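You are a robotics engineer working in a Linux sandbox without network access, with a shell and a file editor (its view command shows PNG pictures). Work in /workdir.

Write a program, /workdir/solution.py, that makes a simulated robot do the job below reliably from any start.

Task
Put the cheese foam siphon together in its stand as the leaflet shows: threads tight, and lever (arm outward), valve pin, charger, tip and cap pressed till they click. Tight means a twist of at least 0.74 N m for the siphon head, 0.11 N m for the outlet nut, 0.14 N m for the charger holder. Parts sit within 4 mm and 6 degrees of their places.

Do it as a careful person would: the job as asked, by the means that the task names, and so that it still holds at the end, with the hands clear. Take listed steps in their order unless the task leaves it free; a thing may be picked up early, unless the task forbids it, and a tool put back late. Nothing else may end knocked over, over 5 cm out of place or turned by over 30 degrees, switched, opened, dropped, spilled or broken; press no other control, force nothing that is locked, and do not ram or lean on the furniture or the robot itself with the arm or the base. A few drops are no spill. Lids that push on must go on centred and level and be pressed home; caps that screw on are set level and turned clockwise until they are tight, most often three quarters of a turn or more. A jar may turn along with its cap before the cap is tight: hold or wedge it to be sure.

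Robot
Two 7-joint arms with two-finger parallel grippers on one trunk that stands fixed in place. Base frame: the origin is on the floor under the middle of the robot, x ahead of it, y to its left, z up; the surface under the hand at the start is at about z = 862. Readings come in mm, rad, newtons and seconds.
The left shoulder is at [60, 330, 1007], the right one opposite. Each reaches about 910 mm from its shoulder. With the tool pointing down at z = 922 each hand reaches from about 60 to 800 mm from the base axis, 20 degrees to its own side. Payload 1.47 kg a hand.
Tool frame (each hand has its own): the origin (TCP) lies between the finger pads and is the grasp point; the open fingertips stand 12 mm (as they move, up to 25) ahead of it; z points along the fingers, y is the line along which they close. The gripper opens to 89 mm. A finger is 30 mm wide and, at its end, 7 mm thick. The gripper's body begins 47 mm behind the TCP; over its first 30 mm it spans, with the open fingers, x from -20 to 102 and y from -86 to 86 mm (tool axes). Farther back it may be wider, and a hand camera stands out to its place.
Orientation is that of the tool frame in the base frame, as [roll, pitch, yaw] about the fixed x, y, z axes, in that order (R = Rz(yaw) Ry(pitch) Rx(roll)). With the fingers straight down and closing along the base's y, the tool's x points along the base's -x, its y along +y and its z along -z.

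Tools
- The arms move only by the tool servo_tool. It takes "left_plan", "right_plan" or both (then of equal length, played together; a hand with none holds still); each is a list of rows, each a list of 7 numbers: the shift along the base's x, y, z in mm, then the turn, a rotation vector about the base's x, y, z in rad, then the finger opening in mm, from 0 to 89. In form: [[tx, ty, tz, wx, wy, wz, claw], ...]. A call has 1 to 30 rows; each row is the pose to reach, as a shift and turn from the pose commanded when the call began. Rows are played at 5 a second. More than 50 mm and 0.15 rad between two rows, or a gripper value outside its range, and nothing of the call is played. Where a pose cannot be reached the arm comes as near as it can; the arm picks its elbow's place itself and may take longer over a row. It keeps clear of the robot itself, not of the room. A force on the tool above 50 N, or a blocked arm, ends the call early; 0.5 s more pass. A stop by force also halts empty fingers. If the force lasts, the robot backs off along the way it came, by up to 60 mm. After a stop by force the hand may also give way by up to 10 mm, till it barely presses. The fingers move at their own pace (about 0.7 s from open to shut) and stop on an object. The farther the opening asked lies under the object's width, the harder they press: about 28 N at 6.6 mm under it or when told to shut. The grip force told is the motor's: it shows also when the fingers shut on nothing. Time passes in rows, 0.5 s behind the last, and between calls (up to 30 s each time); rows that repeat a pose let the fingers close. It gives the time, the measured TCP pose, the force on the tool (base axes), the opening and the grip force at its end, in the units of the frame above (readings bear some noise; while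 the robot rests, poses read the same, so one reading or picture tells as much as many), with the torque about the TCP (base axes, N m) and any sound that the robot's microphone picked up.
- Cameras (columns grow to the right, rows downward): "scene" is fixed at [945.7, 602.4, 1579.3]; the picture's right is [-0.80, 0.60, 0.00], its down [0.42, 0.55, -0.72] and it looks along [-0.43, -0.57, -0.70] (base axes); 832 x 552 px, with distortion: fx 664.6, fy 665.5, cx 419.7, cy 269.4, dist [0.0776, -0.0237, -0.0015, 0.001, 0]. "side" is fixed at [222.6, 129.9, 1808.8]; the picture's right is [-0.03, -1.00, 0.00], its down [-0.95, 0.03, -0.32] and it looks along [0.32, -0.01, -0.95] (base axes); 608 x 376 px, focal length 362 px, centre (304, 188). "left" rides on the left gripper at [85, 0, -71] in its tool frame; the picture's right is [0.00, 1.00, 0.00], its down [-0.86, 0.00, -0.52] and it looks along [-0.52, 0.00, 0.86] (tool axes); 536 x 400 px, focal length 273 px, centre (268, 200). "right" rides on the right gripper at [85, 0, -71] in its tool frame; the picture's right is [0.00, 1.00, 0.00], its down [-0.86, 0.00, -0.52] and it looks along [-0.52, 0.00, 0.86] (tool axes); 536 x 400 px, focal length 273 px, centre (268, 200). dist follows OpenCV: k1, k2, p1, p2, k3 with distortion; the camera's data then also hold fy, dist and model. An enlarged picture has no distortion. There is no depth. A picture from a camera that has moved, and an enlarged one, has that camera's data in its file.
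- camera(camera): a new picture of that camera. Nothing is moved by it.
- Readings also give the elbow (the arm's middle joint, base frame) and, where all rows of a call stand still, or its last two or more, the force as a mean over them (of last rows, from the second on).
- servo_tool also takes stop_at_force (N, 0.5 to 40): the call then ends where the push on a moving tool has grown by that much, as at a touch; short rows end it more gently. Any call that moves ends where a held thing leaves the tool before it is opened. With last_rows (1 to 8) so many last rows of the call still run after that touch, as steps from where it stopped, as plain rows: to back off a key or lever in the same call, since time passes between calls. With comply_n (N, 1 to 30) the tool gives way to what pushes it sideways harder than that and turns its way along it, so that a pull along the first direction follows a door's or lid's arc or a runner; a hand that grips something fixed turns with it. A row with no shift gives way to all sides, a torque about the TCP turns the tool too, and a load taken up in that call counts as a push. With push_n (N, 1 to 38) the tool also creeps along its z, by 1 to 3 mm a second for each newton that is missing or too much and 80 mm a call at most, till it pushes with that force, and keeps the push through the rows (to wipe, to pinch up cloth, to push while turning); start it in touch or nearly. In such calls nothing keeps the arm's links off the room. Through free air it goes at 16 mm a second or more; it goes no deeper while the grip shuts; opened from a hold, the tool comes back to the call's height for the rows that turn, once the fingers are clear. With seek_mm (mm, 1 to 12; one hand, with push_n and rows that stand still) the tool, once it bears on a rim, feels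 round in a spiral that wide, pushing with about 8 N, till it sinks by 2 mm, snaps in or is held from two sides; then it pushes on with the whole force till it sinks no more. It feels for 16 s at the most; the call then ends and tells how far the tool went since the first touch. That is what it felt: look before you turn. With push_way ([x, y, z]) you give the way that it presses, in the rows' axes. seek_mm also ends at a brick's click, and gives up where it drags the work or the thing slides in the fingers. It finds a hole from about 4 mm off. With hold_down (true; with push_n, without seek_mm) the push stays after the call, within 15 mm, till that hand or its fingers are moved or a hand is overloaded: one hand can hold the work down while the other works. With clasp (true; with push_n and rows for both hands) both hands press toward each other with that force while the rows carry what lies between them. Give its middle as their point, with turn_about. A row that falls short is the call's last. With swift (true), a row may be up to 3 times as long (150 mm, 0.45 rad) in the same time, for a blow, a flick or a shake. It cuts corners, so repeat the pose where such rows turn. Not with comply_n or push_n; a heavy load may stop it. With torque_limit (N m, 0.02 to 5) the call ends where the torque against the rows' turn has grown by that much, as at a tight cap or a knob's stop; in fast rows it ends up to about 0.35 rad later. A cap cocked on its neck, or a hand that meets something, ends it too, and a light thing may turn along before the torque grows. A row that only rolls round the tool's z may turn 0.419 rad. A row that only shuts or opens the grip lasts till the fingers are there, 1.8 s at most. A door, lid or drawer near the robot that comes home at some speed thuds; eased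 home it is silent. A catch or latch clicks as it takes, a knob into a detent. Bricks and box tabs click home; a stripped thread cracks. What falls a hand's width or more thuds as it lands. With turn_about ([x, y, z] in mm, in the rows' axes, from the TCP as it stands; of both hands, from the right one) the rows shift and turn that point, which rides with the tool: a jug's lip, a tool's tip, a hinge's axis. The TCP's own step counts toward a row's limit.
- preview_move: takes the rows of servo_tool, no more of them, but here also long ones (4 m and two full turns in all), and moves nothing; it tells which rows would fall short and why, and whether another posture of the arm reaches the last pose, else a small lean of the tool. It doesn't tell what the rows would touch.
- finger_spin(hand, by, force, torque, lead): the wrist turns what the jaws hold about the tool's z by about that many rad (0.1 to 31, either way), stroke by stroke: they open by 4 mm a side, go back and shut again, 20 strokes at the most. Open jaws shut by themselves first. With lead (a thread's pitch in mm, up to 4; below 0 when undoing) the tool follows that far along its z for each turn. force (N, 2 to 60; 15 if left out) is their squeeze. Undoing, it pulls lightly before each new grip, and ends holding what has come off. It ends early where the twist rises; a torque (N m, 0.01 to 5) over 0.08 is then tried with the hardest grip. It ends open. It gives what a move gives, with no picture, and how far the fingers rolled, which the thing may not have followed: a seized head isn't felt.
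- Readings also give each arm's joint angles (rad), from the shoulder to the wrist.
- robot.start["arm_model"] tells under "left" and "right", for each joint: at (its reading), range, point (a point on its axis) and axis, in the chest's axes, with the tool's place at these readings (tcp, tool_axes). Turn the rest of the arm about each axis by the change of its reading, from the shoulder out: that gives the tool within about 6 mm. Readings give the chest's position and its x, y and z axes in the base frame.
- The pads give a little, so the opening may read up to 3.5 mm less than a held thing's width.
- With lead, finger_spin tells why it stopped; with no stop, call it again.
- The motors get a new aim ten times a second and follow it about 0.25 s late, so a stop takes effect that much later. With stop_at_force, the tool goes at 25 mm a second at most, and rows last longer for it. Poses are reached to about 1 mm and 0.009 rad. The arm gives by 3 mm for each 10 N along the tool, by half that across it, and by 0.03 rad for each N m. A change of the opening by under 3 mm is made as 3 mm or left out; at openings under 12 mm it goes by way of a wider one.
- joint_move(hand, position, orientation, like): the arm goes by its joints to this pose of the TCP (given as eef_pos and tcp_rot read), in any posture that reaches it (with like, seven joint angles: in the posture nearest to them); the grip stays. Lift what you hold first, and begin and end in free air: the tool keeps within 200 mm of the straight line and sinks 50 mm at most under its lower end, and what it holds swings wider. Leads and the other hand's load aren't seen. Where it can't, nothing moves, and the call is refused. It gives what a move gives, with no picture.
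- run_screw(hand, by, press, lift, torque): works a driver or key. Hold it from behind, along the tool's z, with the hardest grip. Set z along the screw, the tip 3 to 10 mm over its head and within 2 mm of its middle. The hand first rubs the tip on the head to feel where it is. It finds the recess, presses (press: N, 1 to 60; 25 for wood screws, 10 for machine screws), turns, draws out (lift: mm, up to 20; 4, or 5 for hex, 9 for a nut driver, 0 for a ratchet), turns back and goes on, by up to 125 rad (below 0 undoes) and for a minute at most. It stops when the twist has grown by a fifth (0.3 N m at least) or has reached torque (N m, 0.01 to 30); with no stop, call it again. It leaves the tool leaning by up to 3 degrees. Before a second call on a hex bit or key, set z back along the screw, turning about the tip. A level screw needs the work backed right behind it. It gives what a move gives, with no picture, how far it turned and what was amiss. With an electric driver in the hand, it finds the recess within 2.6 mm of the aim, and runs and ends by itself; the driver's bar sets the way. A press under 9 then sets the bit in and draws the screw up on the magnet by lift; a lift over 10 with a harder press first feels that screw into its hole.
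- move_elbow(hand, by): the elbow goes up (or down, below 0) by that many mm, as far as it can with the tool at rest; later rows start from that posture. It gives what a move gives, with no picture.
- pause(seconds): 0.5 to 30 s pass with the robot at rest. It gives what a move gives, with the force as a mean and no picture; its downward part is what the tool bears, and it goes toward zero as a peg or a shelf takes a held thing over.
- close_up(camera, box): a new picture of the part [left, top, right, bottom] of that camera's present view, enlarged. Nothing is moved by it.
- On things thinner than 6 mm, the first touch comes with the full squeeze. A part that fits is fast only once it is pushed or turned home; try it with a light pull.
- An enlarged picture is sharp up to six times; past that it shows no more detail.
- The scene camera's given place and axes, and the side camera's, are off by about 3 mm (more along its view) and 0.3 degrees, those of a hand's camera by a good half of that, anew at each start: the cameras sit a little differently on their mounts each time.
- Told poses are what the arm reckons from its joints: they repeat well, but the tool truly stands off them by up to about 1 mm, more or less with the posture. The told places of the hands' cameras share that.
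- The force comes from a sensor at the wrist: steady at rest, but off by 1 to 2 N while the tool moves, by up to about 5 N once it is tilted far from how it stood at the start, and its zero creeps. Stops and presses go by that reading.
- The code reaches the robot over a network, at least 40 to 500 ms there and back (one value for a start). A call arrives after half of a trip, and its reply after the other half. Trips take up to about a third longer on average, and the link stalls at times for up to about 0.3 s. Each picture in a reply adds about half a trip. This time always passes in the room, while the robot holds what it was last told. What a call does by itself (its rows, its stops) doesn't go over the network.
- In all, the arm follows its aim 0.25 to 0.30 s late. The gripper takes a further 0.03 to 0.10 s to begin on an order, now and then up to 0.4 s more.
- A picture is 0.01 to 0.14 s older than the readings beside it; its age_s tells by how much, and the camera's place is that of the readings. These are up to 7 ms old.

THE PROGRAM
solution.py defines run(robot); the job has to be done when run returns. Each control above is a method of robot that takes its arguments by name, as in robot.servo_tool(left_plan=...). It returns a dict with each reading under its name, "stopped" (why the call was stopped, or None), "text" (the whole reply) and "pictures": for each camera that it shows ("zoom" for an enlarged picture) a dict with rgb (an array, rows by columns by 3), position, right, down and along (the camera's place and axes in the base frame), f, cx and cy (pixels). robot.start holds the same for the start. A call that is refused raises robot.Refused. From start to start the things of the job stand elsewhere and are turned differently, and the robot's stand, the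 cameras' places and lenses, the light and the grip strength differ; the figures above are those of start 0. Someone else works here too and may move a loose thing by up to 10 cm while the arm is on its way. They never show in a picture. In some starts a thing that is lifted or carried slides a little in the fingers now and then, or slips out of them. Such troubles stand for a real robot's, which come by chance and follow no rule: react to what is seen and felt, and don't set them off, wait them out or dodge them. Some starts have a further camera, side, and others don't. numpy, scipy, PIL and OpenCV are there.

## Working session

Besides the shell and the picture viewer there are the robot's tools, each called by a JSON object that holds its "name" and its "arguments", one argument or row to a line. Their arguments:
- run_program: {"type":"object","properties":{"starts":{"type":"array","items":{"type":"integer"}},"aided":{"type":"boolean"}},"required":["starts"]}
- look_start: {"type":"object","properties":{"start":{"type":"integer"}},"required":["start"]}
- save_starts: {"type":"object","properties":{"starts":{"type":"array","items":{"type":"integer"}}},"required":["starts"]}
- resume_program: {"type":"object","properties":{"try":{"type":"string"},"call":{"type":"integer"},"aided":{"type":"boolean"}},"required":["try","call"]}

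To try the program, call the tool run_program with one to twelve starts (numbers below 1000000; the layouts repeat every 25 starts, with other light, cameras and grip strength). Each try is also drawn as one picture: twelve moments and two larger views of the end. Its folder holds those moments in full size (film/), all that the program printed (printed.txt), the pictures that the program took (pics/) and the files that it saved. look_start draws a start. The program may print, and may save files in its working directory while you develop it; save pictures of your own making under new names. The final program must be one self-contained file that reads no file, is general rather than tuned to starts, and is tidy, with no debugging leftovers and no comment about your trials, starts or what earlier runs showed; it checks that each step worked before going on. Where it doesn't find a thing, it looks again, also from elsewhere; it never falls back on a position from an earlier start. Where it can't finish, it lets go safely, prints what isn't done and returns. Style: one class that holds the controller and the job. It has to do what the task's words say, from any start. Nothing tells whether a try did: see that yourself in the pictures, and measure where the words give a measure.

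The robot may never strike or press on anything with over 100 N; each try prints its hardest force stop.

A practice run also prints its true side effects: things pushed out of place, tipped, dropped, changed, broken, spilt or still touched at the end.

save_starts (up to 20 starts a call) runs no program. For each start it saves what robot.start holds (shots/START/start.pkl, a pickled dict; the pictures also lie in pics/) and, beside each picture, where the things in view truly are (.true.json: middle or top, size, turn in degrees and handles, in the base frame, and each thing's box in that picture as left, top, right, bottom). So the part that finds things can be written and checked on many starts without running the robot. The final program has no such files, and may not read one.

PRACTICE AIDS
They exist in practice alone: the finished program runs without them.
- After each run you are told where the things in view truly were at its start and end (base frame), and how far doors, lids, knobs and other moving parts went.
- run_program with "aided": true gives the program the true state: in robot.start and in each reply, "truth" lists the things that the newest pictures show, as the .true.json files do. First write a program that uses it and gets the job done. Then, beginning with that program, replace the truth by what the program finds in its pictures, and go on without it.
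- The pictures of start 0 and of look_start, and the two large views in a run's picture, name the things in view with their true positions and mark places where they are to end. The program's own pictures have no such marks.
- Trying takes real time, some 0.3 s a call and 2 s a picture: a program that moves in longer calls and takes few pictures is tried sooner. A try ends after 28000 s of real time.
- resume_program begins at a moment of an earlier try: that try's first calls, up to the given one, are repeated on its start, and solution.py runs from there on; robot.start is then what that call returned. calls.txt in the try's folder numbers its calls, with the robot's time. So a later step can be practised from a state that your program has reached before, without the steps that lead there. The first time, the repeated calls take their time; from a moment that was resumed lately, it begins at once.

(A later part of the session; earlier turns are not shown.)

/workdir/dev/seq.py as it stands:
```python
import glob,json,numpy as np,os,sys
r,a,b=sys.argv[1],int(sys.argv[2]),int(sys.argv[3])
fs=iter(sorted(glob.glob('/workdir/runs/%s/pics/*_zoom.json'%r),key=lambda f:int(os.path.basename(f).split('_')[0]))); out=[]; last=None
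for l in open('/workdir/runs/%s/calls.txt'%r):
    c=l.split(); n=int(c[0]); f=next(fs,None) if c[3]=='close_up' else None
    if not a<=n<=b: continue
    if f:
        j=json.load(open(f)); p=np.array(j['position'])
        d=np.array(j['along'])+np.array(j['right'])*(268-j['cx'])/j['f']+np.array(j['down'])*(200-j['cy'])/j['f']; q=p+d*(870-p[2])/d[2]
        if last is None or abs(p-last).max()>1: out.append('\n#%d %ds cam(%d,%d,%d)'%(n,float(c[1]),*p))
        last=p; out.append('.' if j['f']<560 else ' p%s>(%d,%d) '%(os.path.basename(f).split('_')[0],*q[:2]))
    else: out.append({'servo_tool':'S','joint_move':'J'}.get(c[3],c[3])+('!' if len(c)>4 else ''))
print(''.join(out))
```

{"name": "run_program", "arguments": {
  "starts": [238,239,240,241,242,243,244,245]
}}

```text
start 238: the program ran to its end; ended at 1218 s after 816 calls; force stops 0; side effects: siphon tip on the floor; picture: runs/041_start238/film.png
truly, at the start (base frame, mm): siphon stand middle [460.0, 19.0, 881.0], turned 90.0 degrees; siphon bottle middle [578.0, 112.0, 934.0], turned 158.0 degrees; neck sieve middle [446.0, 337.0, 871.0], turned -119.0 degrees; head gasket middle [446.0, 230.0, 867.0], turned 14.0 degrees; siphon head middle [595.0, 271.0, 884.0], turned 124.0 degrees; siphon lever middle [357.0, -101.0, 868.0], turned -173.0 degrees; brass valve pin middle [451.0, -212.0, 866.0], turned 129.0 degrees; outlet nut middle [492.0, -170.0, 873.0], turned 95.0 degrees; gas charger middle [320.0, -60.0, 871.0], turned 37.0 degrees; charger holder middle [587.0, -286.0, 875.0], turned 149.0 degrees; foam tip middle [348.0, 93.0, 871.0], turned 83.0 degrees; tip cap middle [656.0, -92.0, 871.0], turned -63.0 degrees; small drying block middle [573.0, -150.0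, 878.0], turned -90.0 degrees
truly, at the end (base frame, mm): siphon stand middle [460.0, 19.0, 881.0], turned 90.0 degrees; siphon bottle middle [460.0, 18.0, 942.0], turned 178.0 degrees; neck sieve middle [460.0, 18.0, 1010.0], turned -147.0 degrees; head gasket middle [460.0, 17.0, 1018.0], turned 3.0 degrees; siphon head middle [460.0, 18.0, 1025.0], turned -87.0 degrees; siphon lever middle [426.0, 19.0, 1031.0], turned -87.0 degrees; brass valve pin middle [459.0, 35.0, 1050.0], turned -64.0 degrees; outlet nut middle [459.0, 35.0, 1057.0], turned -156.0 degrees; gas charger middle [460.0, 3.0, 1067.0], turned -95.0 degrees; charger holder middle [461.0, 3.0, 1074.0], turned -83.0 degrees; foam tip middle [-18.0, 338.0, 9.0], turned -161.0 degrees; tip cap middle [656.0, -92.0, 871.0], turned -63.0 degrees
The head is tight at 0.99 N m.
The lever is pressed home, with a click.
The pin is pressed home, with a click.
The nut is tight at 0.20 N m.
The charger is pressed home, with a click.
The holder is tight at 0.24 N m.
The tip has slipped from the fingers.
Not fitted: tip, cap

start 239: the program ran to its end; ended at 894 s after 566 calls; force stops 0; side effects: none; picture: runs/041_start239/film.png
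truly, at the start (base frame, mm): siphon stand middle [575.0, 4.0, 881.0], turned 158.0 degrees; siphon bottle middle [708.0, 97.0, 934.0], turned 14.0 degrees; neck sieve middle [475.0, 110.0, 871.0], turned 63.0 degrees; head gasket middle [685.0, 216.0, 867.0], turned 152.0 degrees; siphon head middle [789.0, 159.0, 884.0], turned 62.0 degrees; siphon lever middle [455.0, -190.0, 870.0], turned 143.0 degrees; brass valve pin middle [540.0, 201.0, 866.0], turned 4.0 degrees; outlet nut middle [378.0, -38.0, 873.0], turned -112.0 degrees; gas charger middle [467.0, -103.0, 871.0], turned 166.0 degrees; charger holder middle [484.0, -300.0, 875.0], turned 36.0 degrees; foam tip middle [385.0, 60.0, 871.0], turned 162.0 degrees; tip cap middle [610.0, -113.0, 871.0], turned -54.0 degrees; small drying block middle [484.0, -208.0, 878.0], turned -134.0 degrees
truly, at the end (base frame, mm): siphon stand middle [481.0, -25.0, 881.0], turned 158.0 degrees; siphon bottle middle [481.0, -24.0, 942.0], turned 34.0 degrees; neck sieve middle [480.0, -24.0, 1010.0], turned 17.0 degrees; head gasket middle [480.0, -24.0, 1024.0], turned 77.0 degrees; siphon head middle [481.0, -24.0, 1031.0], turned 100.0 degrees; siphon lever middle [455.0, -190.0, 870.0], turned 143.0 degrees; brass valve pin middle [540.0, 201.0, 866.0], turned 4.0 degrees; outlet nut middle [378.0, -38.0, 873.0], turned -112.0 degrees; gas charger middle [467.0, -103.0, 871.0], turned 166.0 degrees; charger holder middle [484.0, -300.0, 875.0], turned 36.0 degrees; foam tip middle [385.0, 60.0, 871.0], turned 162.0 degrees; tip cap middle [610.0, -113.0, 871.0], turned -54.0 degrees; small drying block middle [484.0, -208.0, 878.0], turned -134.0 degrees
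The gasket has slipped from the fingers.
The gasket has slipped from the fingers.
The head is tight at 0.82 N m.
The head is tight at 1.05 N m.
The head is tight at 1.02 N m.
The head is tight at 1.01 N m.
The head is tight at 0.96 N m.
The head is tight at 1.02 N m.
Not fitted: head, lever, pin, nut, charger, holder, tip, cap

start 240: the program ran to its end; ended at 1672 s after 878 calls; force stops 0; side effects: none; picture: runs/041_start240/film.png
truly, at the start (base frame, mm): siphon stand middle [694.0, 209.0, 881.0], turned 2.0 degrees; siphon bottle middle [813.0, 92.0, 934.0], turned -77.0 degrees; neck sieve middle [539.0, -39.0, 871.0], turned 59.0 degrees; head gasket middle [551.0, 84.0, 867.0], turned -136.0 degrees; siphon head middle [632.0, 17.0, 884.0], turned -77.0 degrees; siphon lever middle [282.0, -63.0, 874.0], turned -70.0 degrees; brass valve pin middle [376.0, -22.0, 866.0], turned 86.0 degrees; outlet nut middle [509.0, 33.0, 873.0], turned 155.0 degrees; gas charger middle [332.0, -71.0, 871.0], turned -99.0 degrees; charger holder middle [466.0, -72.0, 875.0], turned -46.0 degrees; foam tip middle [387.0, -121.0, 871.0], turned 127.0 degrees; tip cap middle [755.0, -7.0, 871.0], turned -167.0 degrees; small drying block middle [476.0, -193.0, 878.0], turned -135.0 degrees
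truly, at the end (base frame, mm): siphon stand middle [503.0, 76.0, 881.0], turned 2.0 degrees; siphon bottle middle [502.0, 76.0, 942.0], turned -121.0 degrees; neck sieve middle [502.0, 76.0, 1010.0], turned 77.0 degrees; head gasket middle [501.0, 76.0, 1018.0], turned -178.0 degrees; siphon head middle [502.0, 76.0, 1025.0], turned 100.0 degrees; siphon lever middle [536.0, 79.0, 1031.0], turned 98.0 degrees; brass valve pin middle [506.0, 60.0, 1050.0], turned -98.0 degrees; outlet nut middle [506.0, 60.0, 1057.0], turned -180.0 degrees; gas charger middle [500.0, 91.0, 1067.0], turned 88.0 degrees; charger holder middle [500.0, 91.0, 1074.0], turned 107.0 degrees; foam tip middle [506.0, 60.0, 1088.0], turned -83.0 degrees; tip cap middle [506.0, 60.0, 1104.0], turned 159.0 degrees; small drying block middle [476.0, -193.0, 878.0], turned -135.0 degrees
The head is tight at 1.01 N m.
The lever is pressed home, with a click.
The pin is pressed home, with a click.
The nut is tight at 0.20 N m.
The charger is pressed home, with a click.
The holder is tight at 0.23 N m.
The tip is pressed home, with a click.
The cap is pressed home, with a click.
The siphon is put together.

start 241: the program ran to its end; ended at 1455 s after 834 calls; force stops 0; side effects: none; picture: runs/041_start241/film.png
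truly, at the start (base frame, mm): siphon stand middle [615.0, 202.0, 881.0], turned 4.0 degrees; siphon bottle middle [743.0, 223.0, 934.0], turned 161.0 degrees; neck sieve middle [705.0, -61.0, 871.0], turned -149.0 degrees; head gasket middle [618.0, -12.0, 867.0], turned -113.0 degrees; siphon head middle [478.0, 189.0, 884.0], turned 148.0 degrees; siphon lever middle [587.0, -91.0, 868.0], turned 58.0 degrees; brass valve pin middle [526.0, 15.0, 866.0], turned 58.0 degrees; outlet nut middle [539.0, -339.0, 873.0], turned -48.0 degrees; gas charger middle [811.0, -283.0, 871.0], turned 122.0 degrees; charger holder middle [587.0, -267.0, 875.0], turned -21.0 degrees; foam tip middle [682.0, 22.0, 871.0], turned 136.0 degrees; tip cap middle [510.0, -76.0, 871.0], turned 1.0 degrees
truly, at the end (base frame, mm): siphon stand middle [546.0, 146.0, 881.0], turned 4.0 degrees; siphon bottle middle [546.0, 146.0, 942.0], turned -121.0 degrees; neck sieve middle [546.0, 145.0, 1010.0], turned -39.0 degrees; head gasket middle [547.0, 145.0, 1018.0], turned -17.0 degrees; siphon head middle [546.0, 146.0, 1025.0], turned 77.0 degrees; siphon lever middle [578.0, 136.0, 1031.0], turned 80.0 degrees; brass valve pin middle [543.0, 129.0, 1050.0], turned -106.0 degrees; outlet nut middle [543.0, 129.0, 1057.0], turned -148.0 degrees; gas charger middle [550.0, 160.0, 1067.0], turned 83.0 degrees; charger holder middle [550.0, 160.0, 1074.0], turned -82.0 degrees; foam tip middle [543.0, 129.0, 1088.0], turned -85.0 degrees; tip cap middle [543.0, 129.0, 1104.0], turned 108.0 degrees
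The head is tight at 0.96 N m.
The lever is pressed home, with a click.
The pin is pressed home, with a click.
The nut is tight at 0.24 N m.
The charger is pressed home, with a click.
The holder is tight at 0.23 N m.
The tip is pressed home, with a click.
The cap is pressed home, with a click.
The siphon is put together.

start 242: the program ran to its end; ended at 1470 s after 873 calls; force stops 0; side effects: none; picture: runs/041_start242/film.png
truly, at the start (base frame, mm): siphon stand middle [671.0, 95.0, 881.0], turned -130.0 degrees; siphon bottle middle [833.0, 158.0, 934.0], turned 92.0 degrees; neck sieve middle [460.0, 56.0, 871.0], turned 106.0 degrees; head gasket middle [655.0, 297.0, 867.0], turned 99.0 degrees; siphon head middle [770.0, 264.0, 884.0], turned -43.0 degrees; siphon lever middle [816.0, 58.0, 868.0], turned -50.0 degrees; brass valve pin middle [314.0, -59.0, 866.0], turned -18.0 degrees; outlet nut middle [595.0, 220.0, 873.0], turned -60.0 degrees; gas charger middle [501.0, -223.0, 876.0], turned -21.0 degrees; charger holder middle [427.0, -80.0, 875.0], turned -34.0 degrees; foam tip middle [569.0, 58.0, 871.0], turned 55.0 degrees; tip cap middle [634.0, -8.0, 871.0], turned -83.0 degrees; small drying block middle [554.0, -161.0, 878.0], turned -127.0 degrees
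truly, at the end (base frame, mm): siphon stand middle [441.0, -77.0, 881.0], turned -131.0 degrees; siphon bottle middle [441.0, -75.0, 942.0], turned 120.0 degrees; neck sieve middle [440.0, -75.0, 1010.0], turned -74.0 degrees; head gasket middle [440.0, -76.0, 1018.0], turned -109.0 degrees; siphon head middle [441.0, -75.0, 1025.0], turned -78.0 degrees; siphon lever middle [407.0, -79.0, 1031.0], turned -77.0 degrees; brass valve pin middle [437.0, -59.0, 1050.0], turned -60.0 degrees; outlet nut middle [437.0, -59.0, 1057.0], turned -44.0 degrees; gas charger middle [444.0, -90.0, 1067.0], turned -56.0 degrees; charger holder middle [444.0, -90.0, 1074.0], turned -82.0 degrees; foam tip middle [437.0, -59.0, 1088.0], turned 93.0 degrees; tip cap middle [437.0, -59.0, 1104.0], turned 20.0 degrees
The head is tight at 0.98 N m.
The lever is pressed home, with a click.
The pin is pressed home, with a click.
The nut is tight at 0.19 N m.
The charger is pressed home, with a click.
The holder is tight at 0.24 N m.
The tip is pressed home, with a click.
The cap is pressed home, with a click.
The siphon is put together.

start 243: the program ran to its end; ended at 1784 s after 818 calls; force stops 0; side effects: none; picture: runs/041_start243/film.png
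truly, at the start (base frame, mm): siphon stand middle [537.0, -18.0, 881.0], turned -94.0 degrees; siphon bottle middle [430.0, 227.0, 934.0], turned -11.0 degrees; neck sieve middle [553.0, 118.0, 871.0], turned -81.0 degrees; head gasket middle [474.0, 117.0, 867.0], turned -37.0 degrees; siphon head middle [616.0, 224.0, 884.0], turned -59.0 degrees; siphon lever middle [748.0, 6.0, 856.0], turned -37.0 degrees; brass valve pin middle [520.0, -112.0, 866.0], turned 47.0 degrees; outlet nut middle [448.0, -250.0, 873.0], turned -148.0 degrees; gas charger middle [451.0, -116.0, 871.0], turned -175.0 degrees; charger holder middle [663.0, 12.0, 875.0], turned -20.0 degrees; foam tip middle [686.0, -292.0, 871.0], turned 155.0 degrees; tip cap middle [435.0, -39.0, 871.0], turned 145.0 degrees; small drying block middle [623.0, -200.0, 878.0], turned -90.0 degrees
truly, at the end (base frame, mm): siphon stand middle [465.0, 9.0, 881.0], turned -94.0 degrees; siphon bottle middle [466.0, 8.0, 942.0], turned -44.0 degrees; neck sieve middle [466.0, 7.0, 1010.0], turned -118.0 degrees; head gasket middle [466.0, 7.0, 1018.0], turned -66.0 degrees; siphon head middle [466.0, 8.0, 1025.0], turned 65.0 degrees; siphon lever middle [495.0, -9.0, 1031.0], turned 66.0 degrees; brass valve pin middle [459.0, -8.0, 1050.0], turned -102.0 degrees; outlet nut middle [459.0, -8.0, 1057.0], turned -158.0 degrees; gas charger middle [472.0, 21.0, 1067.0], turned 66.0 degrees; charger holder middle [472.0, 21.0, 1074.0], turned 75.0 degrees; foam tip middle [459.0, -8.0, 1088.0], turned -106.0 degrees; tip cap middle [459.0, -8.0, 1104.0], turned -178.0 degrees
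The head is tight at 0.93 N m.
The lever is pressed home, with a click.
The pin is pressed home, with a click.
The nut is tight at 0.20 N m.
The charger is pressed home, with a click.
The holder is tight at 0.22 N m.
The tip is pressed home, with a click.
The cap is pressed home, with a click.
The siphon is put together.

start 244: the program ran to its end; ended at 1179 s after 725 calls; force stops 0; side effects: none; picture: runs/041_start244/film.png
truly, at the start (base frame, mm): siphon stand middle [513.0, -29.0, 881.0], turned -137.0 degrees; siphon bottle middle [615.0, -105.0, 934.0], turned -2.0 degrees; neck sieve middle [602.0, 93.0, 871.0], turned 43.0 degrees; head gasket middle [523.0, 146.0, 867.0], turned -81.0 degrees; siphon head middle [671.0, 46.0, 884.0], turned 9.0 degrees; siphon lever middle [370.0, -230.0, 870.0], turned 45.0 degrees; brass valve pin middle [350.0, -143.0, 866.0], turned 93.0 degrees; outlet nut middle [414.0, 87.0, 873.0], turned -37.0 degrees; gas charger middle [559.0, -188.0, 871.0], turned 17.0 degrees; charger holder middle [285.0, -142.0, 875.0], turned -44.0 degrees; foam tip middle [433.0, -83.0, 871.0], turned -25.0 degrees; tip cap middle [374.0, -12.0, 871.0], turned 37.0 degrees; small drying block middle [427.0, -202.0, 878.0], turned -132.0 degrees
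truly, at the end (base frame, mm): siphon stand middle [514.0, -29.0, 881.0], turned -137.0 degrees; siphon bottle middle [514.0, -30.0, 942.0], turned 137.0 degrees; neck sieve middle [515.0, -30.0, 1010.0], turned 139.0 degrees; head gasket middle [515.0, -30.0, 1018.0], turned 17.0 degrees; siphon head middle [514.0, -30.0, 1025.0], turned -73.0 degrees; siphon lever middle [481.0, -37.0, 1031.0], turned -72.0 degrees; brass valve pin middle [509.0, -14.0, 1050.0], turned -62.0 degrees; outlet nut middle [509.0, -14.0, 1057.0], turned -28.0 degrees; gas charger middle [518.0, -45.0, 1067.0], turned -72.0 degrees; charger holder middle [518.0, -45.0, 1074.0], turned -65.0 degrees; foam tip middle [509.0, -14.0, 1088.0], turned 103.0 degrees; tip cap middle [509.0, -14.0, 1104.0], turned -85.0 degrees; small drying block middle [427.0, -202.0, 878.0], turned -132.0 degrees
The head is tight at 1.05 N m.
The lever is pressed home, with a click.
The pin is pressed home, with a click.
The nut is tight at 0.19 N m.
The charger is pressed home, with a click.
The holder is tight at 0.22 N m.
The tip is pressed home, with a click.
The cap is pressed home, with a click.
The siphon is put together.

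start 245: the program ran to its end; ended at 1579 s after 774 calls; force stops 0; side effects: none; picture: runs/041_start245/film.png
truly, at the start (base frame, mm): siphon stand middle [618.0, -32.0, 881.0], turned -27.0 degrees; siphon bottle middle [662.0, 175.0, 934.0], turned -53.0 degrees; neck sieve middle [771.0, 175.0, 871.0], turned -42.0 degrees; head gasket middle [558.0, 84.0, 867.0], turned -52.0 degrees; siphon head middle [622.0, 263.0, 884.0], turned 69.0 degrees; siphon lever middle [287.0, -175.0, 868.0], turned -88.0 degrees; brass valve pin middle [314.0, -112.0, 866.0], turned 124.0 degrees; outlet nut middle [237.0, -62.0, 873.0], turned 95.0 degrees; gas charger middle [407.0, -30.0, 871.0], turned -41.0 degrees; charger holder middle [363.0, -69.0, 875.0], turned -23.0 degrees; foam tip middle [442.0, 97.0, 871.0], turned -85.0 degrees; tip cap middle [470.0, 28.0, 871.0], turned -20.0 degrees; small drying block middle [476.0, -193.0, 878.0], turned -135.0 degrees
truly, at the end (base frame, mm): siphon stand middle [503.0, -45.0, 881.0], turned -28.0 degrees; siphon bottle middle [503.0, -44.0, 942.0], turned -124.0 degrees; neck sieve middle [502.0, -44.0, 1010.0], turned 161.0 degrees; head gasket middle [502.0, -44.0, 1018.0], turned -169.0 degrees; siphon head middle [503.0, -44.0, 1025.0], turned 99.0 degrees; siphon lever middle [536.0, -42.0, 1031.0], turned 98.0 degrees; brass valve pin middle [505.0, -61.0, 1050.0], turned -94.0 degrees; outlet nut middle [505.0, -61.0, 1057.0], turned 158.0 degrees; gas charger middle [501.0, -29.0, 1067.0], turned 83.0 degrees; charger holder middle [500.0, -29.0, 1074.0], turned 93.0 degrees; foam tip middle [505.0, -61.0, 1088.0], turned -80.0 degrees; tip cap middle [505.0, -61.0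, 1104.0], turned 154.0 degrees; small drying block middle [476.0, -193.0, 878.0], turned -135.0 degrees
The head is tight at 1.04 N m.
The lever is pressed home, with a click.
The pin is pressed home, with a click.
The nut is tight at 0.20 N m.
The charger is pressed home, with a click.
The holder is tight at 0.22 N m.
The tip is pressed home, with a click.
The cap is pressed home, with a click.
The siphon is put together.
```

```bash
cd /workdir; python3 dev/seq.py 041_start239 215 345; echo; echo ----; python3 dev/seq.py 041_start238 590 690; cat dev/mont.py; ls runs/041_start239/pics | head -8
```

```text
SJ
#217 396s cam(685,193,1100) p251>(682,196) J
#219 398s cam(662,128,1240)....JJ
#225 402s cam(437,-115,1243)....
#229 404s cam(662,128,1240) p263>(729,122)  p264>(729,122) JJJ
#234 411s cam(735,117,1094) p268>(732,122) SJJ
#238 417s cam(783,124,1033) p273>(731,123) SSSSSJJS
#247 431s cam(549,-37,1151) p282>(397,-3) JJ
#250 437s cam(452,-189,1082) p285>(569,485) J
#252 440s cam(566,-169,1082) p288>(219,429) SSSSSJJJ
#261 453s cam(596,-64,1145) p297>(345,26) J
#263 455s cam(459,-144,1144) p299>(505,119) JJSJJ
#269 466s cam(798,156,1039) p306>(793,163) SSSSSJJS
#278 482s cam(496,-56,1165).JJ
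#281 487s cam(383,-198,1156) p318>(616,202) JJJJ
#286 496s cam(640,-81,1085) p324>(-16,161) SSSSSJJSJJSSSJJS
#303 529s cam(440,48,1139) p342>(534,-125) SSSSSSSSSSSSSSSSSSSSSSSSSSSSSSSSSSSSSSSSSS

----

#590 994s cam(365,-44,1213) p639>(619,167) JJ
#593 998s cam(573,-63,1177) p642>(182,260) JJSJJ
#599 1008s cam(321,71,1101) p648>(319,75) J
#601 1010s cam(474,197,1241)....JJ
#607 1014s cam(492,-130,1241)....
#611 1017s cam(474,198,1241) p660>(498,28)  p661>(413,-5) 
#613 1018s cam(493,-131,1241) p662>(504,34)  p663>(497,47) 
#615 1018s cam(474,198,1241) p664>(509,13)  p666>(502,-7)  p667>(703,208)  p668>(701,265)  p669>(412,-4) 
#620 1027s cam(493,-131,1241) p670>(497,45)  p671>(508,16)  p672>(408,27) 
#623 1028s cam(474,198,1241) p673>(505,-2) 
#624 1028s cam(493,-131,1241) p674>(506,3) JJ
#627 1032s cam(706,269,1084) p677>(708,266) J
#629 1036s cam(523,73,1092) p679>(497,30) J
#631 1039s cam(529,51,1102) p681>(502,6) J
#633 1041s cam(587,268,1182)....J
#638 1043s cam(591,-189,1181).... p692>(493,-19)  p693>(503,35)  p694>(506,2) 
#645 1046s cam(586,268,1182) p695>(444,97) 
#646 1046s cam(591,-191,1182) p696>(468,-32)  p697>(500,31) 
#648 1048s cam(586,268,1182) p698>(701,265) 
#649 1048s cam(591,-191,1182) p699>(709,-58)  p700>(734,-120) 
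#651 1048s cam(586,268,1182) p701>(340,409)  p702>(338,446)  p703>(705,211) 
#654 1052s cam(591,-191,1182) p704>(419,-9)  p705>(507,19)  p706>(482,-27)  p707>(501,-7)  p708>(502,31)  p709>(493,-19) 
#660 1059s cam(586,268,1182) p710>(704,213)  p711>(701,265)  p712>(706,233)  p713>(717,97) 
#664 1060s cam(591,-191,1182) p714>(710,-59) 
#665 1060s cam(586,268,1182) p715>(709,179) JJJ
#669 1066s cam(743,-122,1085) p719>(742,-117) JJJ
#673 1073s cam(713,263,1086) p724>(708,266) J
#675 1076s cam(529,74,1092) p726>(504,30) J
#677 1078s cam(536,56,1102) p728>(509,11) J
#679 1082s cam(389,260,1182)....J
#684 1085s cam(391,-192,1181).... p739>(401,-12)  p740>(294,-21)  p741>(465,-49) 
import sys,glob,pickle,cv2,numpy as np,os
# mont.py out cols width files...
out,cols,W=sys.argv[1],int(sys.argv[2]),int(sys.argv[3])
ims=[]
for f in sys.argv[4:]:
    im=pickle.load(open(f,'rb'))['rgb'] if f.endswith('pkl') else cv2.imread(f)[:,:,::-1]
    im=(im if im.ndim==3 else cv2.imdecode(im,1))[:,:,::-1]
    im=(255*(im/255.)**0.6).astype(np.uint8)
    H=W*400//536; k=min(W/im.shape[1],H/im.shape[0])
    im=cv2.resize(im,None,fx=k,fy=k,interpolation=cv2.INTER_AREA if k<1 else cv2.INTER_CUBIC)[:H,:W]
    t=np.zeros((H,W,3),np.uint8); t[:im.shape[0],:im.shape[1]]=im
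    cv2.putText(t,os.path.basename(f)[:-4],(4,16),0,0.5,(0,255,255),1); ims.append(t)
while len(ims)%cols: ims.append(np.zeros_like(ims[0]))
cv2.imwrite(out,np.vstack([np.hstack(ims[i:i+cols]) for i in range(0,len(ims),cols)]),[cv2.IMWRITE_JPEG_QUALITY,88] if out.endswith('jpg') else [])
000_left.json
000_left.png
000_right.json
000_right.png
000_scene.json
000_scene.png
000_side.json
000_side.png
```

```bash
cd /workdir; python3 dev/seq.py 041_start239 140 304; echo; echo ----; python3 dev/seq.py 041_start238 560 600; ls runs/041_start239/pics | sed -n '400,420p' | tr '\n' ' '
```

```text
#140 285s cam(395,95,1021) p168>(478,109) SSSSSJJS
#149 299s cam(397,-14,1133) p177>(602,-37) SJJ
#153 306s cam(511,-186,1079) p182>(393,477) JJ
#156 310s cam(387,-100,1150) p185>(596,76) SSSSSJJJJ
#166 328s cam(596,-66,1137) p196>(351,25) JJJJ
#171 336s cam(408,-156,1101) p202>(596,169) JJSJJ
#177 347s cam(770,204,1014) p208>(690,220) SSSSSSSSJ
#187 363s cam(691,217,1099) p219>(688,220) J
#189 365s cam(663,131,1242)....JJ
#195 370s cam(437,-115,1242)....
#199 372s cam(664,131,1241) p231>(678,197)  p232>(678,199) JJJ
#204 377s cam(684,198,1094) p237>(680,200) SJ
#207 382s cam(737,136,1014) p240>(681,197) SSSSSSSSJ
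#217 396s cam(685,193,1100) p251>(682,196) J
#219 398s cam(662,128,1240)....JJ
#225 402s cam(437,-115,1243)....
#229 404s cam(662,128,1240) p263>(729,122)  p264>(729,122) JJJ
#234 411s cam(735,117,1094) p268>(732,122) SJJ
#238 417s cam(783,124,1033) p273>(731,123) SSSSSJJS
#247 431s cam(549,-37,1151) p282>(397,-3) JJ
#250 437s cam(452,-189,1082) p285>(569,485) J
#252 440s cam(566,-169,1082) p288>(219,429) SSSSSJJJ
#261 453s cam(596,-64,1145) p297>(345,26) J
#263 455s cam(459,-144,1144) p299>(505,119) JJSJJ
#269 466s cam(798,156,1039) p306>(793,163) SSSSSJJS
#278 482s cam(496,-56,1165).JJ
#281 487s cam(383,-198,1156) p318>(616,202) JJJJ
#286 496s cam(640,-81,1085) p324>(-16,161) SSSSSJJSJJSSSJJS
#303 529s cam(440,48,1139) p342>(534,-125) S

----
SJJSJ
#565 954s cam(522,-105,1197) p613>(361,169) JJ
#568 958s cam(400,-104,1198) p616>(560,173) JJSJJ
#574 969s cam(337,4,1014) p623>(345,88) SSSSSJJSSSSJJJJ
#590 994s cam(365,-44,1213) p639>(619,167) JJ
#593 998s cam(573,-63,1177) p642>(182,260) JJSJJ
#599 1008s cam(321,71,1101) p648>(319,75) J
```

```bash
cd /workdir/runs/041_start239/pics; python3 /workdir/dev/mont.py /workdir/tmp/m.jpg 4 400 $(for n in 208 219 237 240 251 268 273 282 285 288 297 299; do ls ${n}_zoom.png; done); cd ../../041_start238/pics; python3 /workdir/dev/mont.py /workdir/tmp/m2.jpg 3 400 623_zoom.png 639_zoom.png 648_zoom.png
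```

```text
(no output)
```

View /workdir/tmp/m.jpg

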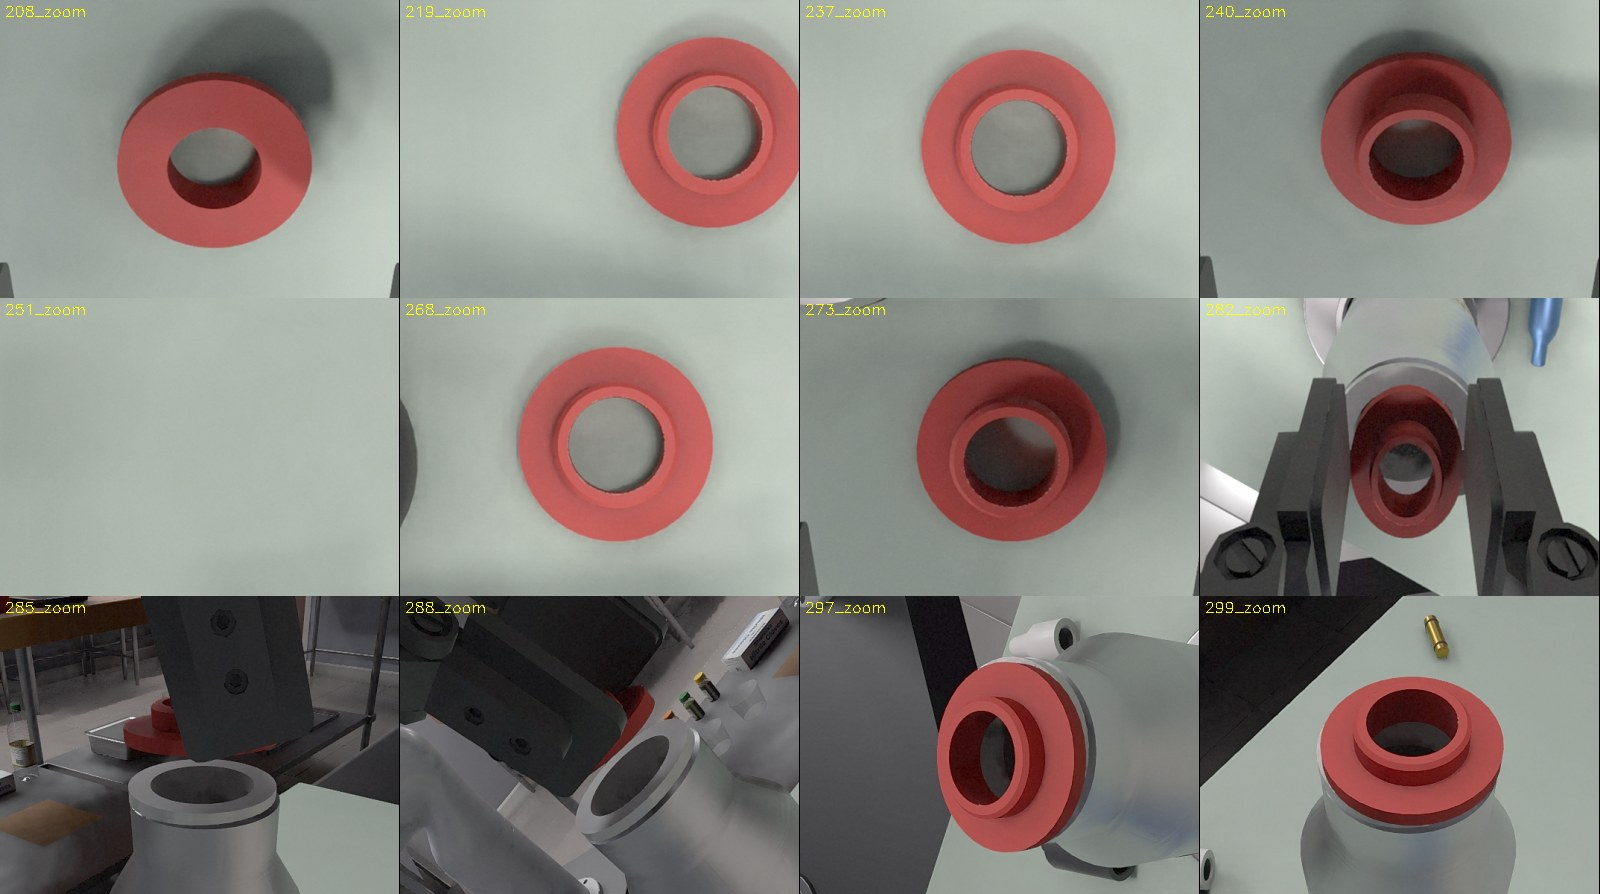

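View /workdir/tmp/m2.jpg

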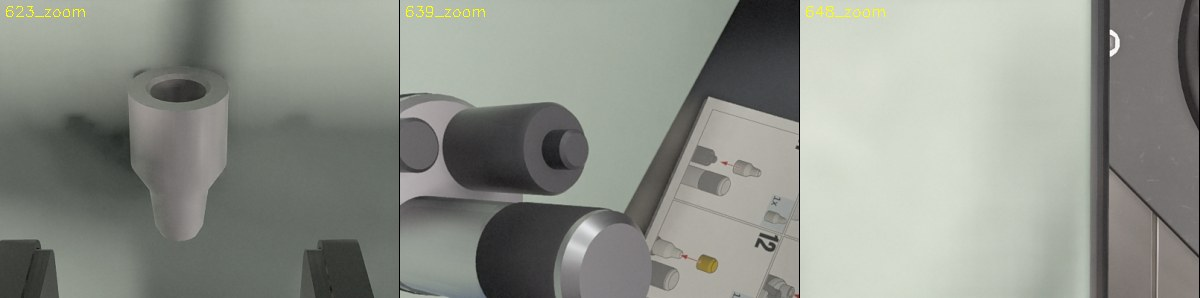

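```bash
cd /workdir
for r in 039_start225 040_start234 040_start230 040_start236; do echo "== $r"; python3 dev/seq.py $r 60 2000 | grep -n -B1 -A4 -E "SSSSSSSSJ|JSSSSJ|JSSSJ" | cut -c1-150 | head -24; done; for r in 035_start214 035_start208 036_start217; do echo $r; awk '{printf "%s", ($4=="servo_tool")?"S":($4=="joint_move")?"J":"."}' runs/$r/calls.txt | sed -E 's/\.+/./g' | cut -c1-330; echo; done; grep -l -E "gasket" runs/*/printed.txt | head -40 | tr '\n' ' '; grep -h -A7 "> plan_pick gasket" runs/027_start24/printed.txt | head -20 | cut -c1-200
```

```text
== 039_start225
16-#141 229s cam(513,-12,1136) p167>(468,241) JJSJJ
17:#147 239s cam(776,199,1015) p174>(694,221) SSSSSSSSJ
18-#157 253s cam(697,218,1099) p185>(693,220) J
19-#159 254s cam(691,162,1241).
20-#160 254s cam(691,162,1243)...JJ
21-#165 258s cam(471,-71,1241)....
--
32-#226 344s cam(352,53,1122) p260>(734,195) JJJJJ
33:#232 354s cam(463,-59,1084) p267>(578,619) SSSSSJJJSSSJJS
34-#247 382s cam(553,164,1139) p283>(405,23) SSSSSSSSSSSSSSSSSSSSSSSSSSSSSSSSSSSSS
35-#285 437s cam(543,37,1149) p323>(430,193) JJSJJ
36-#291 448s cam(399,25,1150) p330>(608,202) JJ
37-#294 453s cam(377,146,1149) p333>(633,52) JJSJJS
--
42-#327 505s cam(471,232,1143) p368>(550,-209) JJJ
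43:#331 511s cam(407,165,1178) p372>(634,-26) SSSSSSSSSSSSSSSSSSSSSSJJJJJ
44-#359 554s cam(485,198,1155) p402>(531,-75) JJ
45-#362 557s cam(384,76,1157) p405>(661,77) SJJ
46-#366 564s cam(547,-16,1169) p409>(435,242) SSSSSJJSJJ
47-#377 580s cam(382,77,1154) p421>(662,74) JJ
--
61-#468 737s cam(570,177,1199) p516>(322,-27) JJ
62:#471 741s cam(329,98,1167) p519>(813,100) SSSSSSSSJJSJJSSSJJS
63:#491 779s cam(538,158,1181) p540>(383,8) SSSSSSSSSSSSSSSSSSSSSSSSSSSSSSSSSSSSSJJSJJ
== 040_start234
7-#84 118s cam(518,39,1048) p102>(640,-32) JJJSJJ
8:#91 158s cam(539,-114,1015) p111>(477,-49) SSSSSJSSSSJJSJJ
9-#107 199s cam(588,-162,1013) p130>(507,-157) SSSSSJSSSSSJJ
10:#121 240s cam(649,54,1019).SSSSSSSSSSJ
11-#133 266s cam(478,-135,1172) p160>(475,-141) SJJ
12-#137 273s cam(636,-236,1087).SSSSSJJS
13-#146 286s cam(476,-168,1138).SJJJJ
14-#152 297s cam(319,-84,990).JJJJ
--
26-#227 427s cam(390,-285,1079) p263>(732,303) JJJJJ
27:#233 436s cam(631,-197,1082) p269>(-14,37) SSSSSSSSSSSSSSSSSSSJSJ
28-#256 467s cam(569,-62,1143) p294>(365,-233) JJ
29-#259 472s cam(382,-63,1144) p297>(585,-234) JJJJ
30-#264 482s cam(568,-62,1144) p302>(365,-232) J
31-#266 486s cam(380,-62,1142) p304>(583,-234) JSJJ
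--
34-#283 514s cam(400,-270,1122) p322>(606,85) JJJJ
35:#288 521s cam(251,-142,1100) p328>(1007,-142) SSSSSJJJSJJJSSSJJS
36-#307 566s cam(454,-58,1139) p348>(500,-254) SSSSSSSSSSSSSSSSSSSSSSSSSSSSSSSSSSSSSS
37-#346 626s cam(560,-135,1149) p389>(367,-146) JJSJ
38-#351 633s cam(495,-20,1152) p394>(448,-294) JJ
39-#354 637s cam(359,-101,1151) p397>(616,-193) JJSJJ
--
42-#373 669s cam(373,-146,1177) p417>(674,-147) J
== 040_start230
10-#92 138s cam(513,-232,1101) p111>(510,-233) J
11:#94 170s cam(597,23,1020).SSSSSSSSSSJ
12-#106 191s cam(483,-14,1173) p128>(480,-19) SJJ
13-#110 199s cam(561,-228,940).SSSSSJJS
14-#119 213s cam(472,-131,990).JJ
15-#122 218s cam(638,38,988).JJJ
--
33-#247 405s cam(608,88,1079) p283>(86,-352) JJJJJJ
34:#254 417s cam(352,87,1081) p290>(879,-349) SSSSSSSSSSSSSSSSSSSSSJJJJSSSSSJ
35-#286 466s cam(289,-153,1014) p324>(361,-196) SSSSSJJS
36-#295 481s cam(398,1,1128) p334>(613,-56) JJ
37-#298 485s cam(511,145,1079) p337>(393,-523) J
38-#300 488s cam(610,87,1080) p339>(91,-349) SSSSSJJJJJ
--
43-#332 535s cam(330,-20,1122) p373>(740,-20) JJJJ
44:#337 542s cam(563,-164,1085) p378>(217,438) SSSSSJSJJSSSJJS
45-#353 574s cam(438,54,1139) p395>(537,-125) SSSSSSSSSSSSSSSSSSSSSSSSSSSSSSS
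46-#385 627s cam(554,24,1149) p429>(387,-74) JJSJ
47-#390 636s cam(503,100,1150) p434>(457,-169) JJ
48-#393 640s cam(359,-21,1152) p437>(635,-20) JJSJ
--
71-#537 888s cam(365,38,1200) p587>(670,-72) JJ
72:#540 894s cam(509,-165,1128) p591>(368,660) SSSSSJJJJSSSJJS
73:#556 929s cam(542,58,1180) p607>(386,-92) SSSSSSSSSSSSSSSSSSSSSSSSSSSSSSSSSSSSSSJJSJJ
== 040_start236
10-#97 191s cam(494,-217,1087).SSSSSJJSSSSSJ
11:#111 245s cam(551,-6,1019).SSSSSSSSSSJ
12-#123 270s cam(511,-90,1173) p149>(518,-89) SJ
13-#126 276s cam(414,-115,1088).SSSSSJJS
14-#135 290s cam(526,-113,1138).JJ
15-#138 296s cam(631,6,1031).JJJJ
--
33-#275 532s cam(293,-88,1098) p313>(1042,-91) JJJJ
34:#280 540s cam(489,-256,1079) p318>(610,423) SSSSSSSSSSSSSSSSSSSSSJJJJSSSSJJSJJ
35-#315 602s cam(402,-33,1014) p356>(342,-89) SSSSSJJS
36-#324 619s cam(595,-56,1128) p365>(394,-147) SJJ
37-#328 625s cam(599,55,1081) p369>(254,-544) JJJ
38-#332 631s cam(432,53,1080) p373>(775,-543) SSSSSJJJJ
--
43-#362 688s cam(490,55,1123) p405>(562,-351) JJ
44:#365 693s cam(578,15,1157) p408>(437,-227) SSSSSJJJSSSJJS
45-#380 724s cam(495,-6,1138) p424>(551,-204) SSSSSSSSSSSSSSSSSSSSSSSSSSSS
46-#409 778s cam(597,-59,1147) p454>(418,-131) JJSJ
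47-#414 789s cam(610,-12,1150) p460>(401,-186) J
48-#416 792s cam(495,29,1149) p462>(544,-236) JJSJJS
--
69-#563 1078s cam(353,-51,1125) p615>(1156,-344) JJJJ
70:#568 1086s cam(439,21,1166) p620>(680,-397) SSSSSJJJJJJJSSSJJS
71:#587 1131s cam(490,-25,1181) p639>(549,-233) SSSSSSSSSSSSSSSSSSSSSSSSSSSSSSJJSJ
035_start214
JJJJJ.JJ.JJ.JJJ.JJJJ.JJ.JJJJ.JJJJJ.JJJJ.JJ.JJJJ.JJJJ.J.J.SJ.SSSSSSSSSJ.SJJ.SSSSSJJS.JJ.JJJJJ.SSSSSJJJJJJ.JJ.SJJ.SSSSSJJS.SJJ.J.SSSSSJJJ.JJJJ.JJSJJ.SSSSSSSSJ.J.JJ.JJJ.SJ.SSSSSJJS.JJ.JJJJJ.SSSSSSSSSSSSSSSSSSSSS.JJJJJ.JJJJJJ.SSSSSSSSSSSSSSSSSSSSS.JJJJJ.JJJJJJ.SSSSSSSSSSSSSSSSSSSSSJJJJJSSSSSJ.SSSSSJJS.JJJ.JJJJJ.SSSSSJJJ.JJ.JJSJJJ.SS

035_start208
JJJJJJ.J.JJ.JJJ.JJJJ.J.JJJJJ.JJJJ.JJ.JJJJ.JJJJJ.SJJ.SSSSSJSSSSSJ.SSSSSSSSSJJJJ.SJJJ.SSSSSJJS.JJJ.JJJJJ.SSSSSJJ.JJ.JJSJJJ.SSSSSJJS.JJ.JJJJ.SSSSSJJJ.JJ.JJSJJ.SSSSSJJS.JJ.JJ.SSSSSJJJ.JJ.JJSJJ.SSSSSJSSSSJJJJ.JJ.JJJSJJ.J.JJ.JJJ.SJJJ.SJ.SSSSSJJJS.JJ.JJ.SSSSSJJSJJSSSJJS.SSSSSSSSSSSSSSSSSSSSSSSSSSS.JJSJJJJ.JJ.JJSJJ.SSSSSJJSSSSSJJS.SSSSS

036_start217
JJJJJ.JJ.JJ.JJJ.JJ.JJJJ.JJJJ.JJJJJ.JJ.JJJJ.JJJJJ.SJJ.SSSSSJSSSSSJ.J.SJJ.SSSSSJSSSSJJSJJ.SSSSSSSSSJ.SJJ.SSSSSSSSJ.SJJ.SSSSSJJS.SJJ.JJ.SSSSSJJJJ.JJJ.SJ.SSSSSJJS.SJJ.J.SSSSSJJJ.J.SJ.SSSSSJJS.SJJ.JJJJJJ.SSSSSJJJ.JJ.JJSJJ.SSSSSJJS.JJ.J.SSSSSJJSJJJSSSJJS.SSSSSSSSSSSSSSSSSSSSSSSSSSSSSSSSSS.JJSJ.JJJJ.SJJ.SSSSSJJJSSSSSJJS.SSSSS.JJSJJ.SSS

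runs/012_start1/printed.txt runs/012_start12/printed.txt runs/012_start3/printed.txt runs/017_start26/printed.txt runs/017_start29/printed.txt runs/017_start34/printed.txt runs/017_start35/printed.txt runs/018_start26/printed.txt runs/018_start29/printed.txt runs/018_start34/printed.txt runs/018_start35/printed.txt runs/019_start27/printed.txt runs/019_start30/printed.txt runs/019_start31/printed.txt runs/019_start33/printed.txt runs/019_start34/printed.txt runs/019_start35/printed.txt runs/019_start38/printed.txt runs/019_start39/printed.txt runs/019_start40/printed.txt runs/019_start42/printed.txt runs/019_start43/printed.txt runs/019_start44/printed.txt runs/021_start30/printed.txt runs/021_start31/printed.txt runs/021_start33/printed.txt runs/021_start35/printed.txt runs/021_start40/printed.txt runs/021_start42/printed.txt runs/021_start43/printed.txt runs/021_start44/printed.txt runs/022_start30/printed.txt runs/022_start33/printed.txt runs/022_start35/printed.txt runs/022_start39/printed.txt runs/022_start40/printed.txt runs/022_start42/printed.txt runs/022_start43/printed.txt runs/022_start44/printed.txt runs/024_start25/printed.txt   > plan_pick gasket (np.float64(1.9479196112893158), 'left', np.int64(4139), 16)  
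  > plan_pick head (np.float64(1.4525952963508786), 'left', np.int64(4112), 16)  
#52 t112 overlook<examine r jm [ 553. -162. 1110.] q [ 0.1  0.3  0.   1.3  0.5  1.8 -1.9] 
   seen block v29 worth 1.09 score 0.60 shown 0.98 [ 525.6 -127.4  879.4] err [-0.4 -1.4  1.1] tilt 1/0
  > examine block True  
#54 t114 overlook<examine r jm [ 532. -159. 1003.] q [ 0.2  0.4 -0.   1.4  0.3  1.7 -2.4] 
   seen lever v30 worth 0.81 score 0.66 shown 1.00 [ 492.5 -141.4  872.2] err [ 0.5 -1.1 -0.8] tilt 93/93
  > examine lever True  
--
  > plan_pick gasket (np.float64(0.5729875078180688), 'left', np.int64(4139), 16)  
#135 t322 park<pick r jm [ 367. -498. 1157.] q [-0.5 -0.4 -0.   1.9 -0.   1.7  0. ] 
#136 t324 pick<fetch l 0,0,0 r0.00 c59 -> 367.2,497.4,1157.3 F 0.6,-0.4,0.4 M 0.04,0.08,-0.01 w58.4 g0 (1s)
#137 t326 pick<fetch l jm [638. 239. 944.] q [ 0.2  0.4  0.   1.6  0.   1.2 -0. ] 
   seen gasket v46 worth 1.05 score 0.75 shown 1.00 [638.6 240.1 867.4] err [-0.4 -0.9  0.4] tilt 0/0
#139 t330 pick<fetch l 0.4,-0.2,-31.1 r0.01 c59 stop=6 -> 639,238.8,912.6 F 0,-0.1,0.6 M 0,-0.01,-0.01 w58.4 g0 (2s)
#140 t332 pick<fetch l -0.6,1.4,-21 r0.01 c59 stop=6 -> 638.2,240.7,891.4 F 0,-0.2,-0.3 M 0.02,-0.01,-0.01 w58.4 g0 (1s)
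#141 t333 pick<fetch l 0.2,-0.5,-2.8 r0.01 c59 stop=6 -> 638.1,240.7,888.9 F 0.2,-0.3,-0.2 M 0.04,0.03,-0.01 w58.4 g0 (1s)
```

```bash
cd /workdir; cat dev/off.py; cat dev/t209.py | head -50; grep -h -E "pick.* c28 " runs/0[23]*/printed.txt | sed -E 's/.*(w[0-9.]+ g[0-9]+).*/\1/' | sort | uniq -c | sort -k1nr | head -20
```

```text
import sys,glob,pickle,cv2,numpy as np,time,os
sys.path.insert(0,'/workdir/dev')
import soldev
from soldev import *
class FakeRobot:
    def __init__(s,n): s.start=pickle.load(open('/workdir/shots/%d/start.pkl'%(n%25),'rb'))
    class Refused(Exception): pass
def load(f):
    v=pickle.load(open(f,'rb')); v['rgb']=cv2.imdecode(v['rgb'],1); v['file']=f
    for h,(a,b,c) in v['hands'].items():
        if np.ndim(c)==1: v['hands'][h]=(a,b,np.array([[0,0,0,1.]]))
    return v
def mk(n=0): return SiphonAssembler(FakeRobot(n))
def runs(): return sorted(glob.glob('/workdir/runs/00[67]_start*'))
def startof(r): return int(r.split('start')[-1].split('/')[0])
def draw(s,v,items,text='',k=1,im=None):
    if im is None:
        im=(255*(v['rgb'][:,:,::-1]/255.)**0.6).astype(np.uint8)
        im=cv2.resize(im,None,fx=k,fy=k,interpolation=cv2.INTER_CUBIC)
    for name,pose,col in items:
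        P=carry(pose,s.outline(name,pose,place(v['pose']))[0]) if isinstance(name,str) else carry(pose,name)
        for p in (s.project(v,P)+.5)*k-.5:
            if abs(p).max()<5000: cv2.circle(im,(int(round(p[0]*16)),int(round(p[1]*16))),14,col,-1,cv2.LINE_AA,4)
    cv2.putText(im,text,(4,16),0,0.5,(0,255,255),1)
    return im
def sheet(ims,cols,out='/workdir/tmp/m.jpg',W=None):
    H0,W0=ims[0].shape[:2]
    if W: H0=H0*W//W0; W0=W
    ims=[cv2.resize(i,(W0,H0),interpolation=cv2.INTER_AREA) for i in ims]
    while len(ims)%cols: ims.append(np.zeros_like(ims[0]))
    cv2.imwrite(out,np.vstack([np.hstack(ims[i:i+cols]) for i in range(0,len(ims),cols)]),[cv2.IMWRITE_JPEG_QUALITY,88])
def at(run,call):
    s=mk(startof(run)); d=pickle.loads(pickle.load(open('/workdir/runs/%s/snaps.pkl'%run,'rb'))[call]); d.pop('lenses')
    s.__dict__.update(d); return s
def plan_view(s,text='',k=0.62):
    im=np.full((int(750*k),int(860*k),3),235,np.uint8)
    px=lambda p:(int((430-p[1])*k),int((950-p[0])*k))
    cv2.fillPoly(im,[np.array([px(carry(s.mat,np.r_[MAT_HALF*c,0])) for c in((1,1),(1,-1),(-1,-1),(-1,1))])],(200,230,200))
    for h in HANDS: cv2.circle(im,px(s.shoulder[h]),int(540*k),(255,150,150),1)
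    for n,p in s.poses.items():
        for b in s.balls_at(n,p): cv2.circle(im,px(b),max(int(b[3]*k),1),(150,150,150),-1)
    for n,p in s.poses.items(): cv2.putText(im,n[:3],px(s.middle(n)+(-4,14,0)),0,.4,(0,0,200),1)
    cv2.putText(im,text,(4,16),0,.6,(0,0,0),1); return im
import sys; sys.path.insert(0,'/workdir/dev')
import t202
from t202 import *
t202.R='035_start209'
s=mk(9); from t_plan import truth
B=truth_pose('block',truth(9)['block']); ims=[]
for n in (24,287,333,352,394,396,402,418):
    j=pic(n); v=s.develop('scene',j)
    ims.append(draw(s,v,[('block',B,(0,0,255))],str(n)))
for f in ('05_347s','06_535s','07_731s','08_949s'):
    im=cv2.imread('/workdir/runs/035_start209/film/%s.png'%f); h,w=im.shape[:2]; ims.append(cv2.resize(im[int(h*.28):int(h*.56),int(w*.35):int(w*.6)],(536,400))*2)
sheet(ims,4,W=330)
     10 w29.2 g4
      8 w28.8 g3
      6 w29.1 g3
      6 w29.2 g3
      5 w29.1 g4
      4 w29.3 g3
      4 w29.5 g4
      3 w27.5 g4
      3 w27.6 g4
      3 w28.8 g2
      2 w28.2 g4
      2 w29.2 g2
      2 w29.3 g2
      2 w29.3 g4
      2 w29.6 g4
      1 w27.5 g3
      1 w27.6 g3
      1 w27.9 g3
      1 w27.9 g4
      1 w28.7 g2
```

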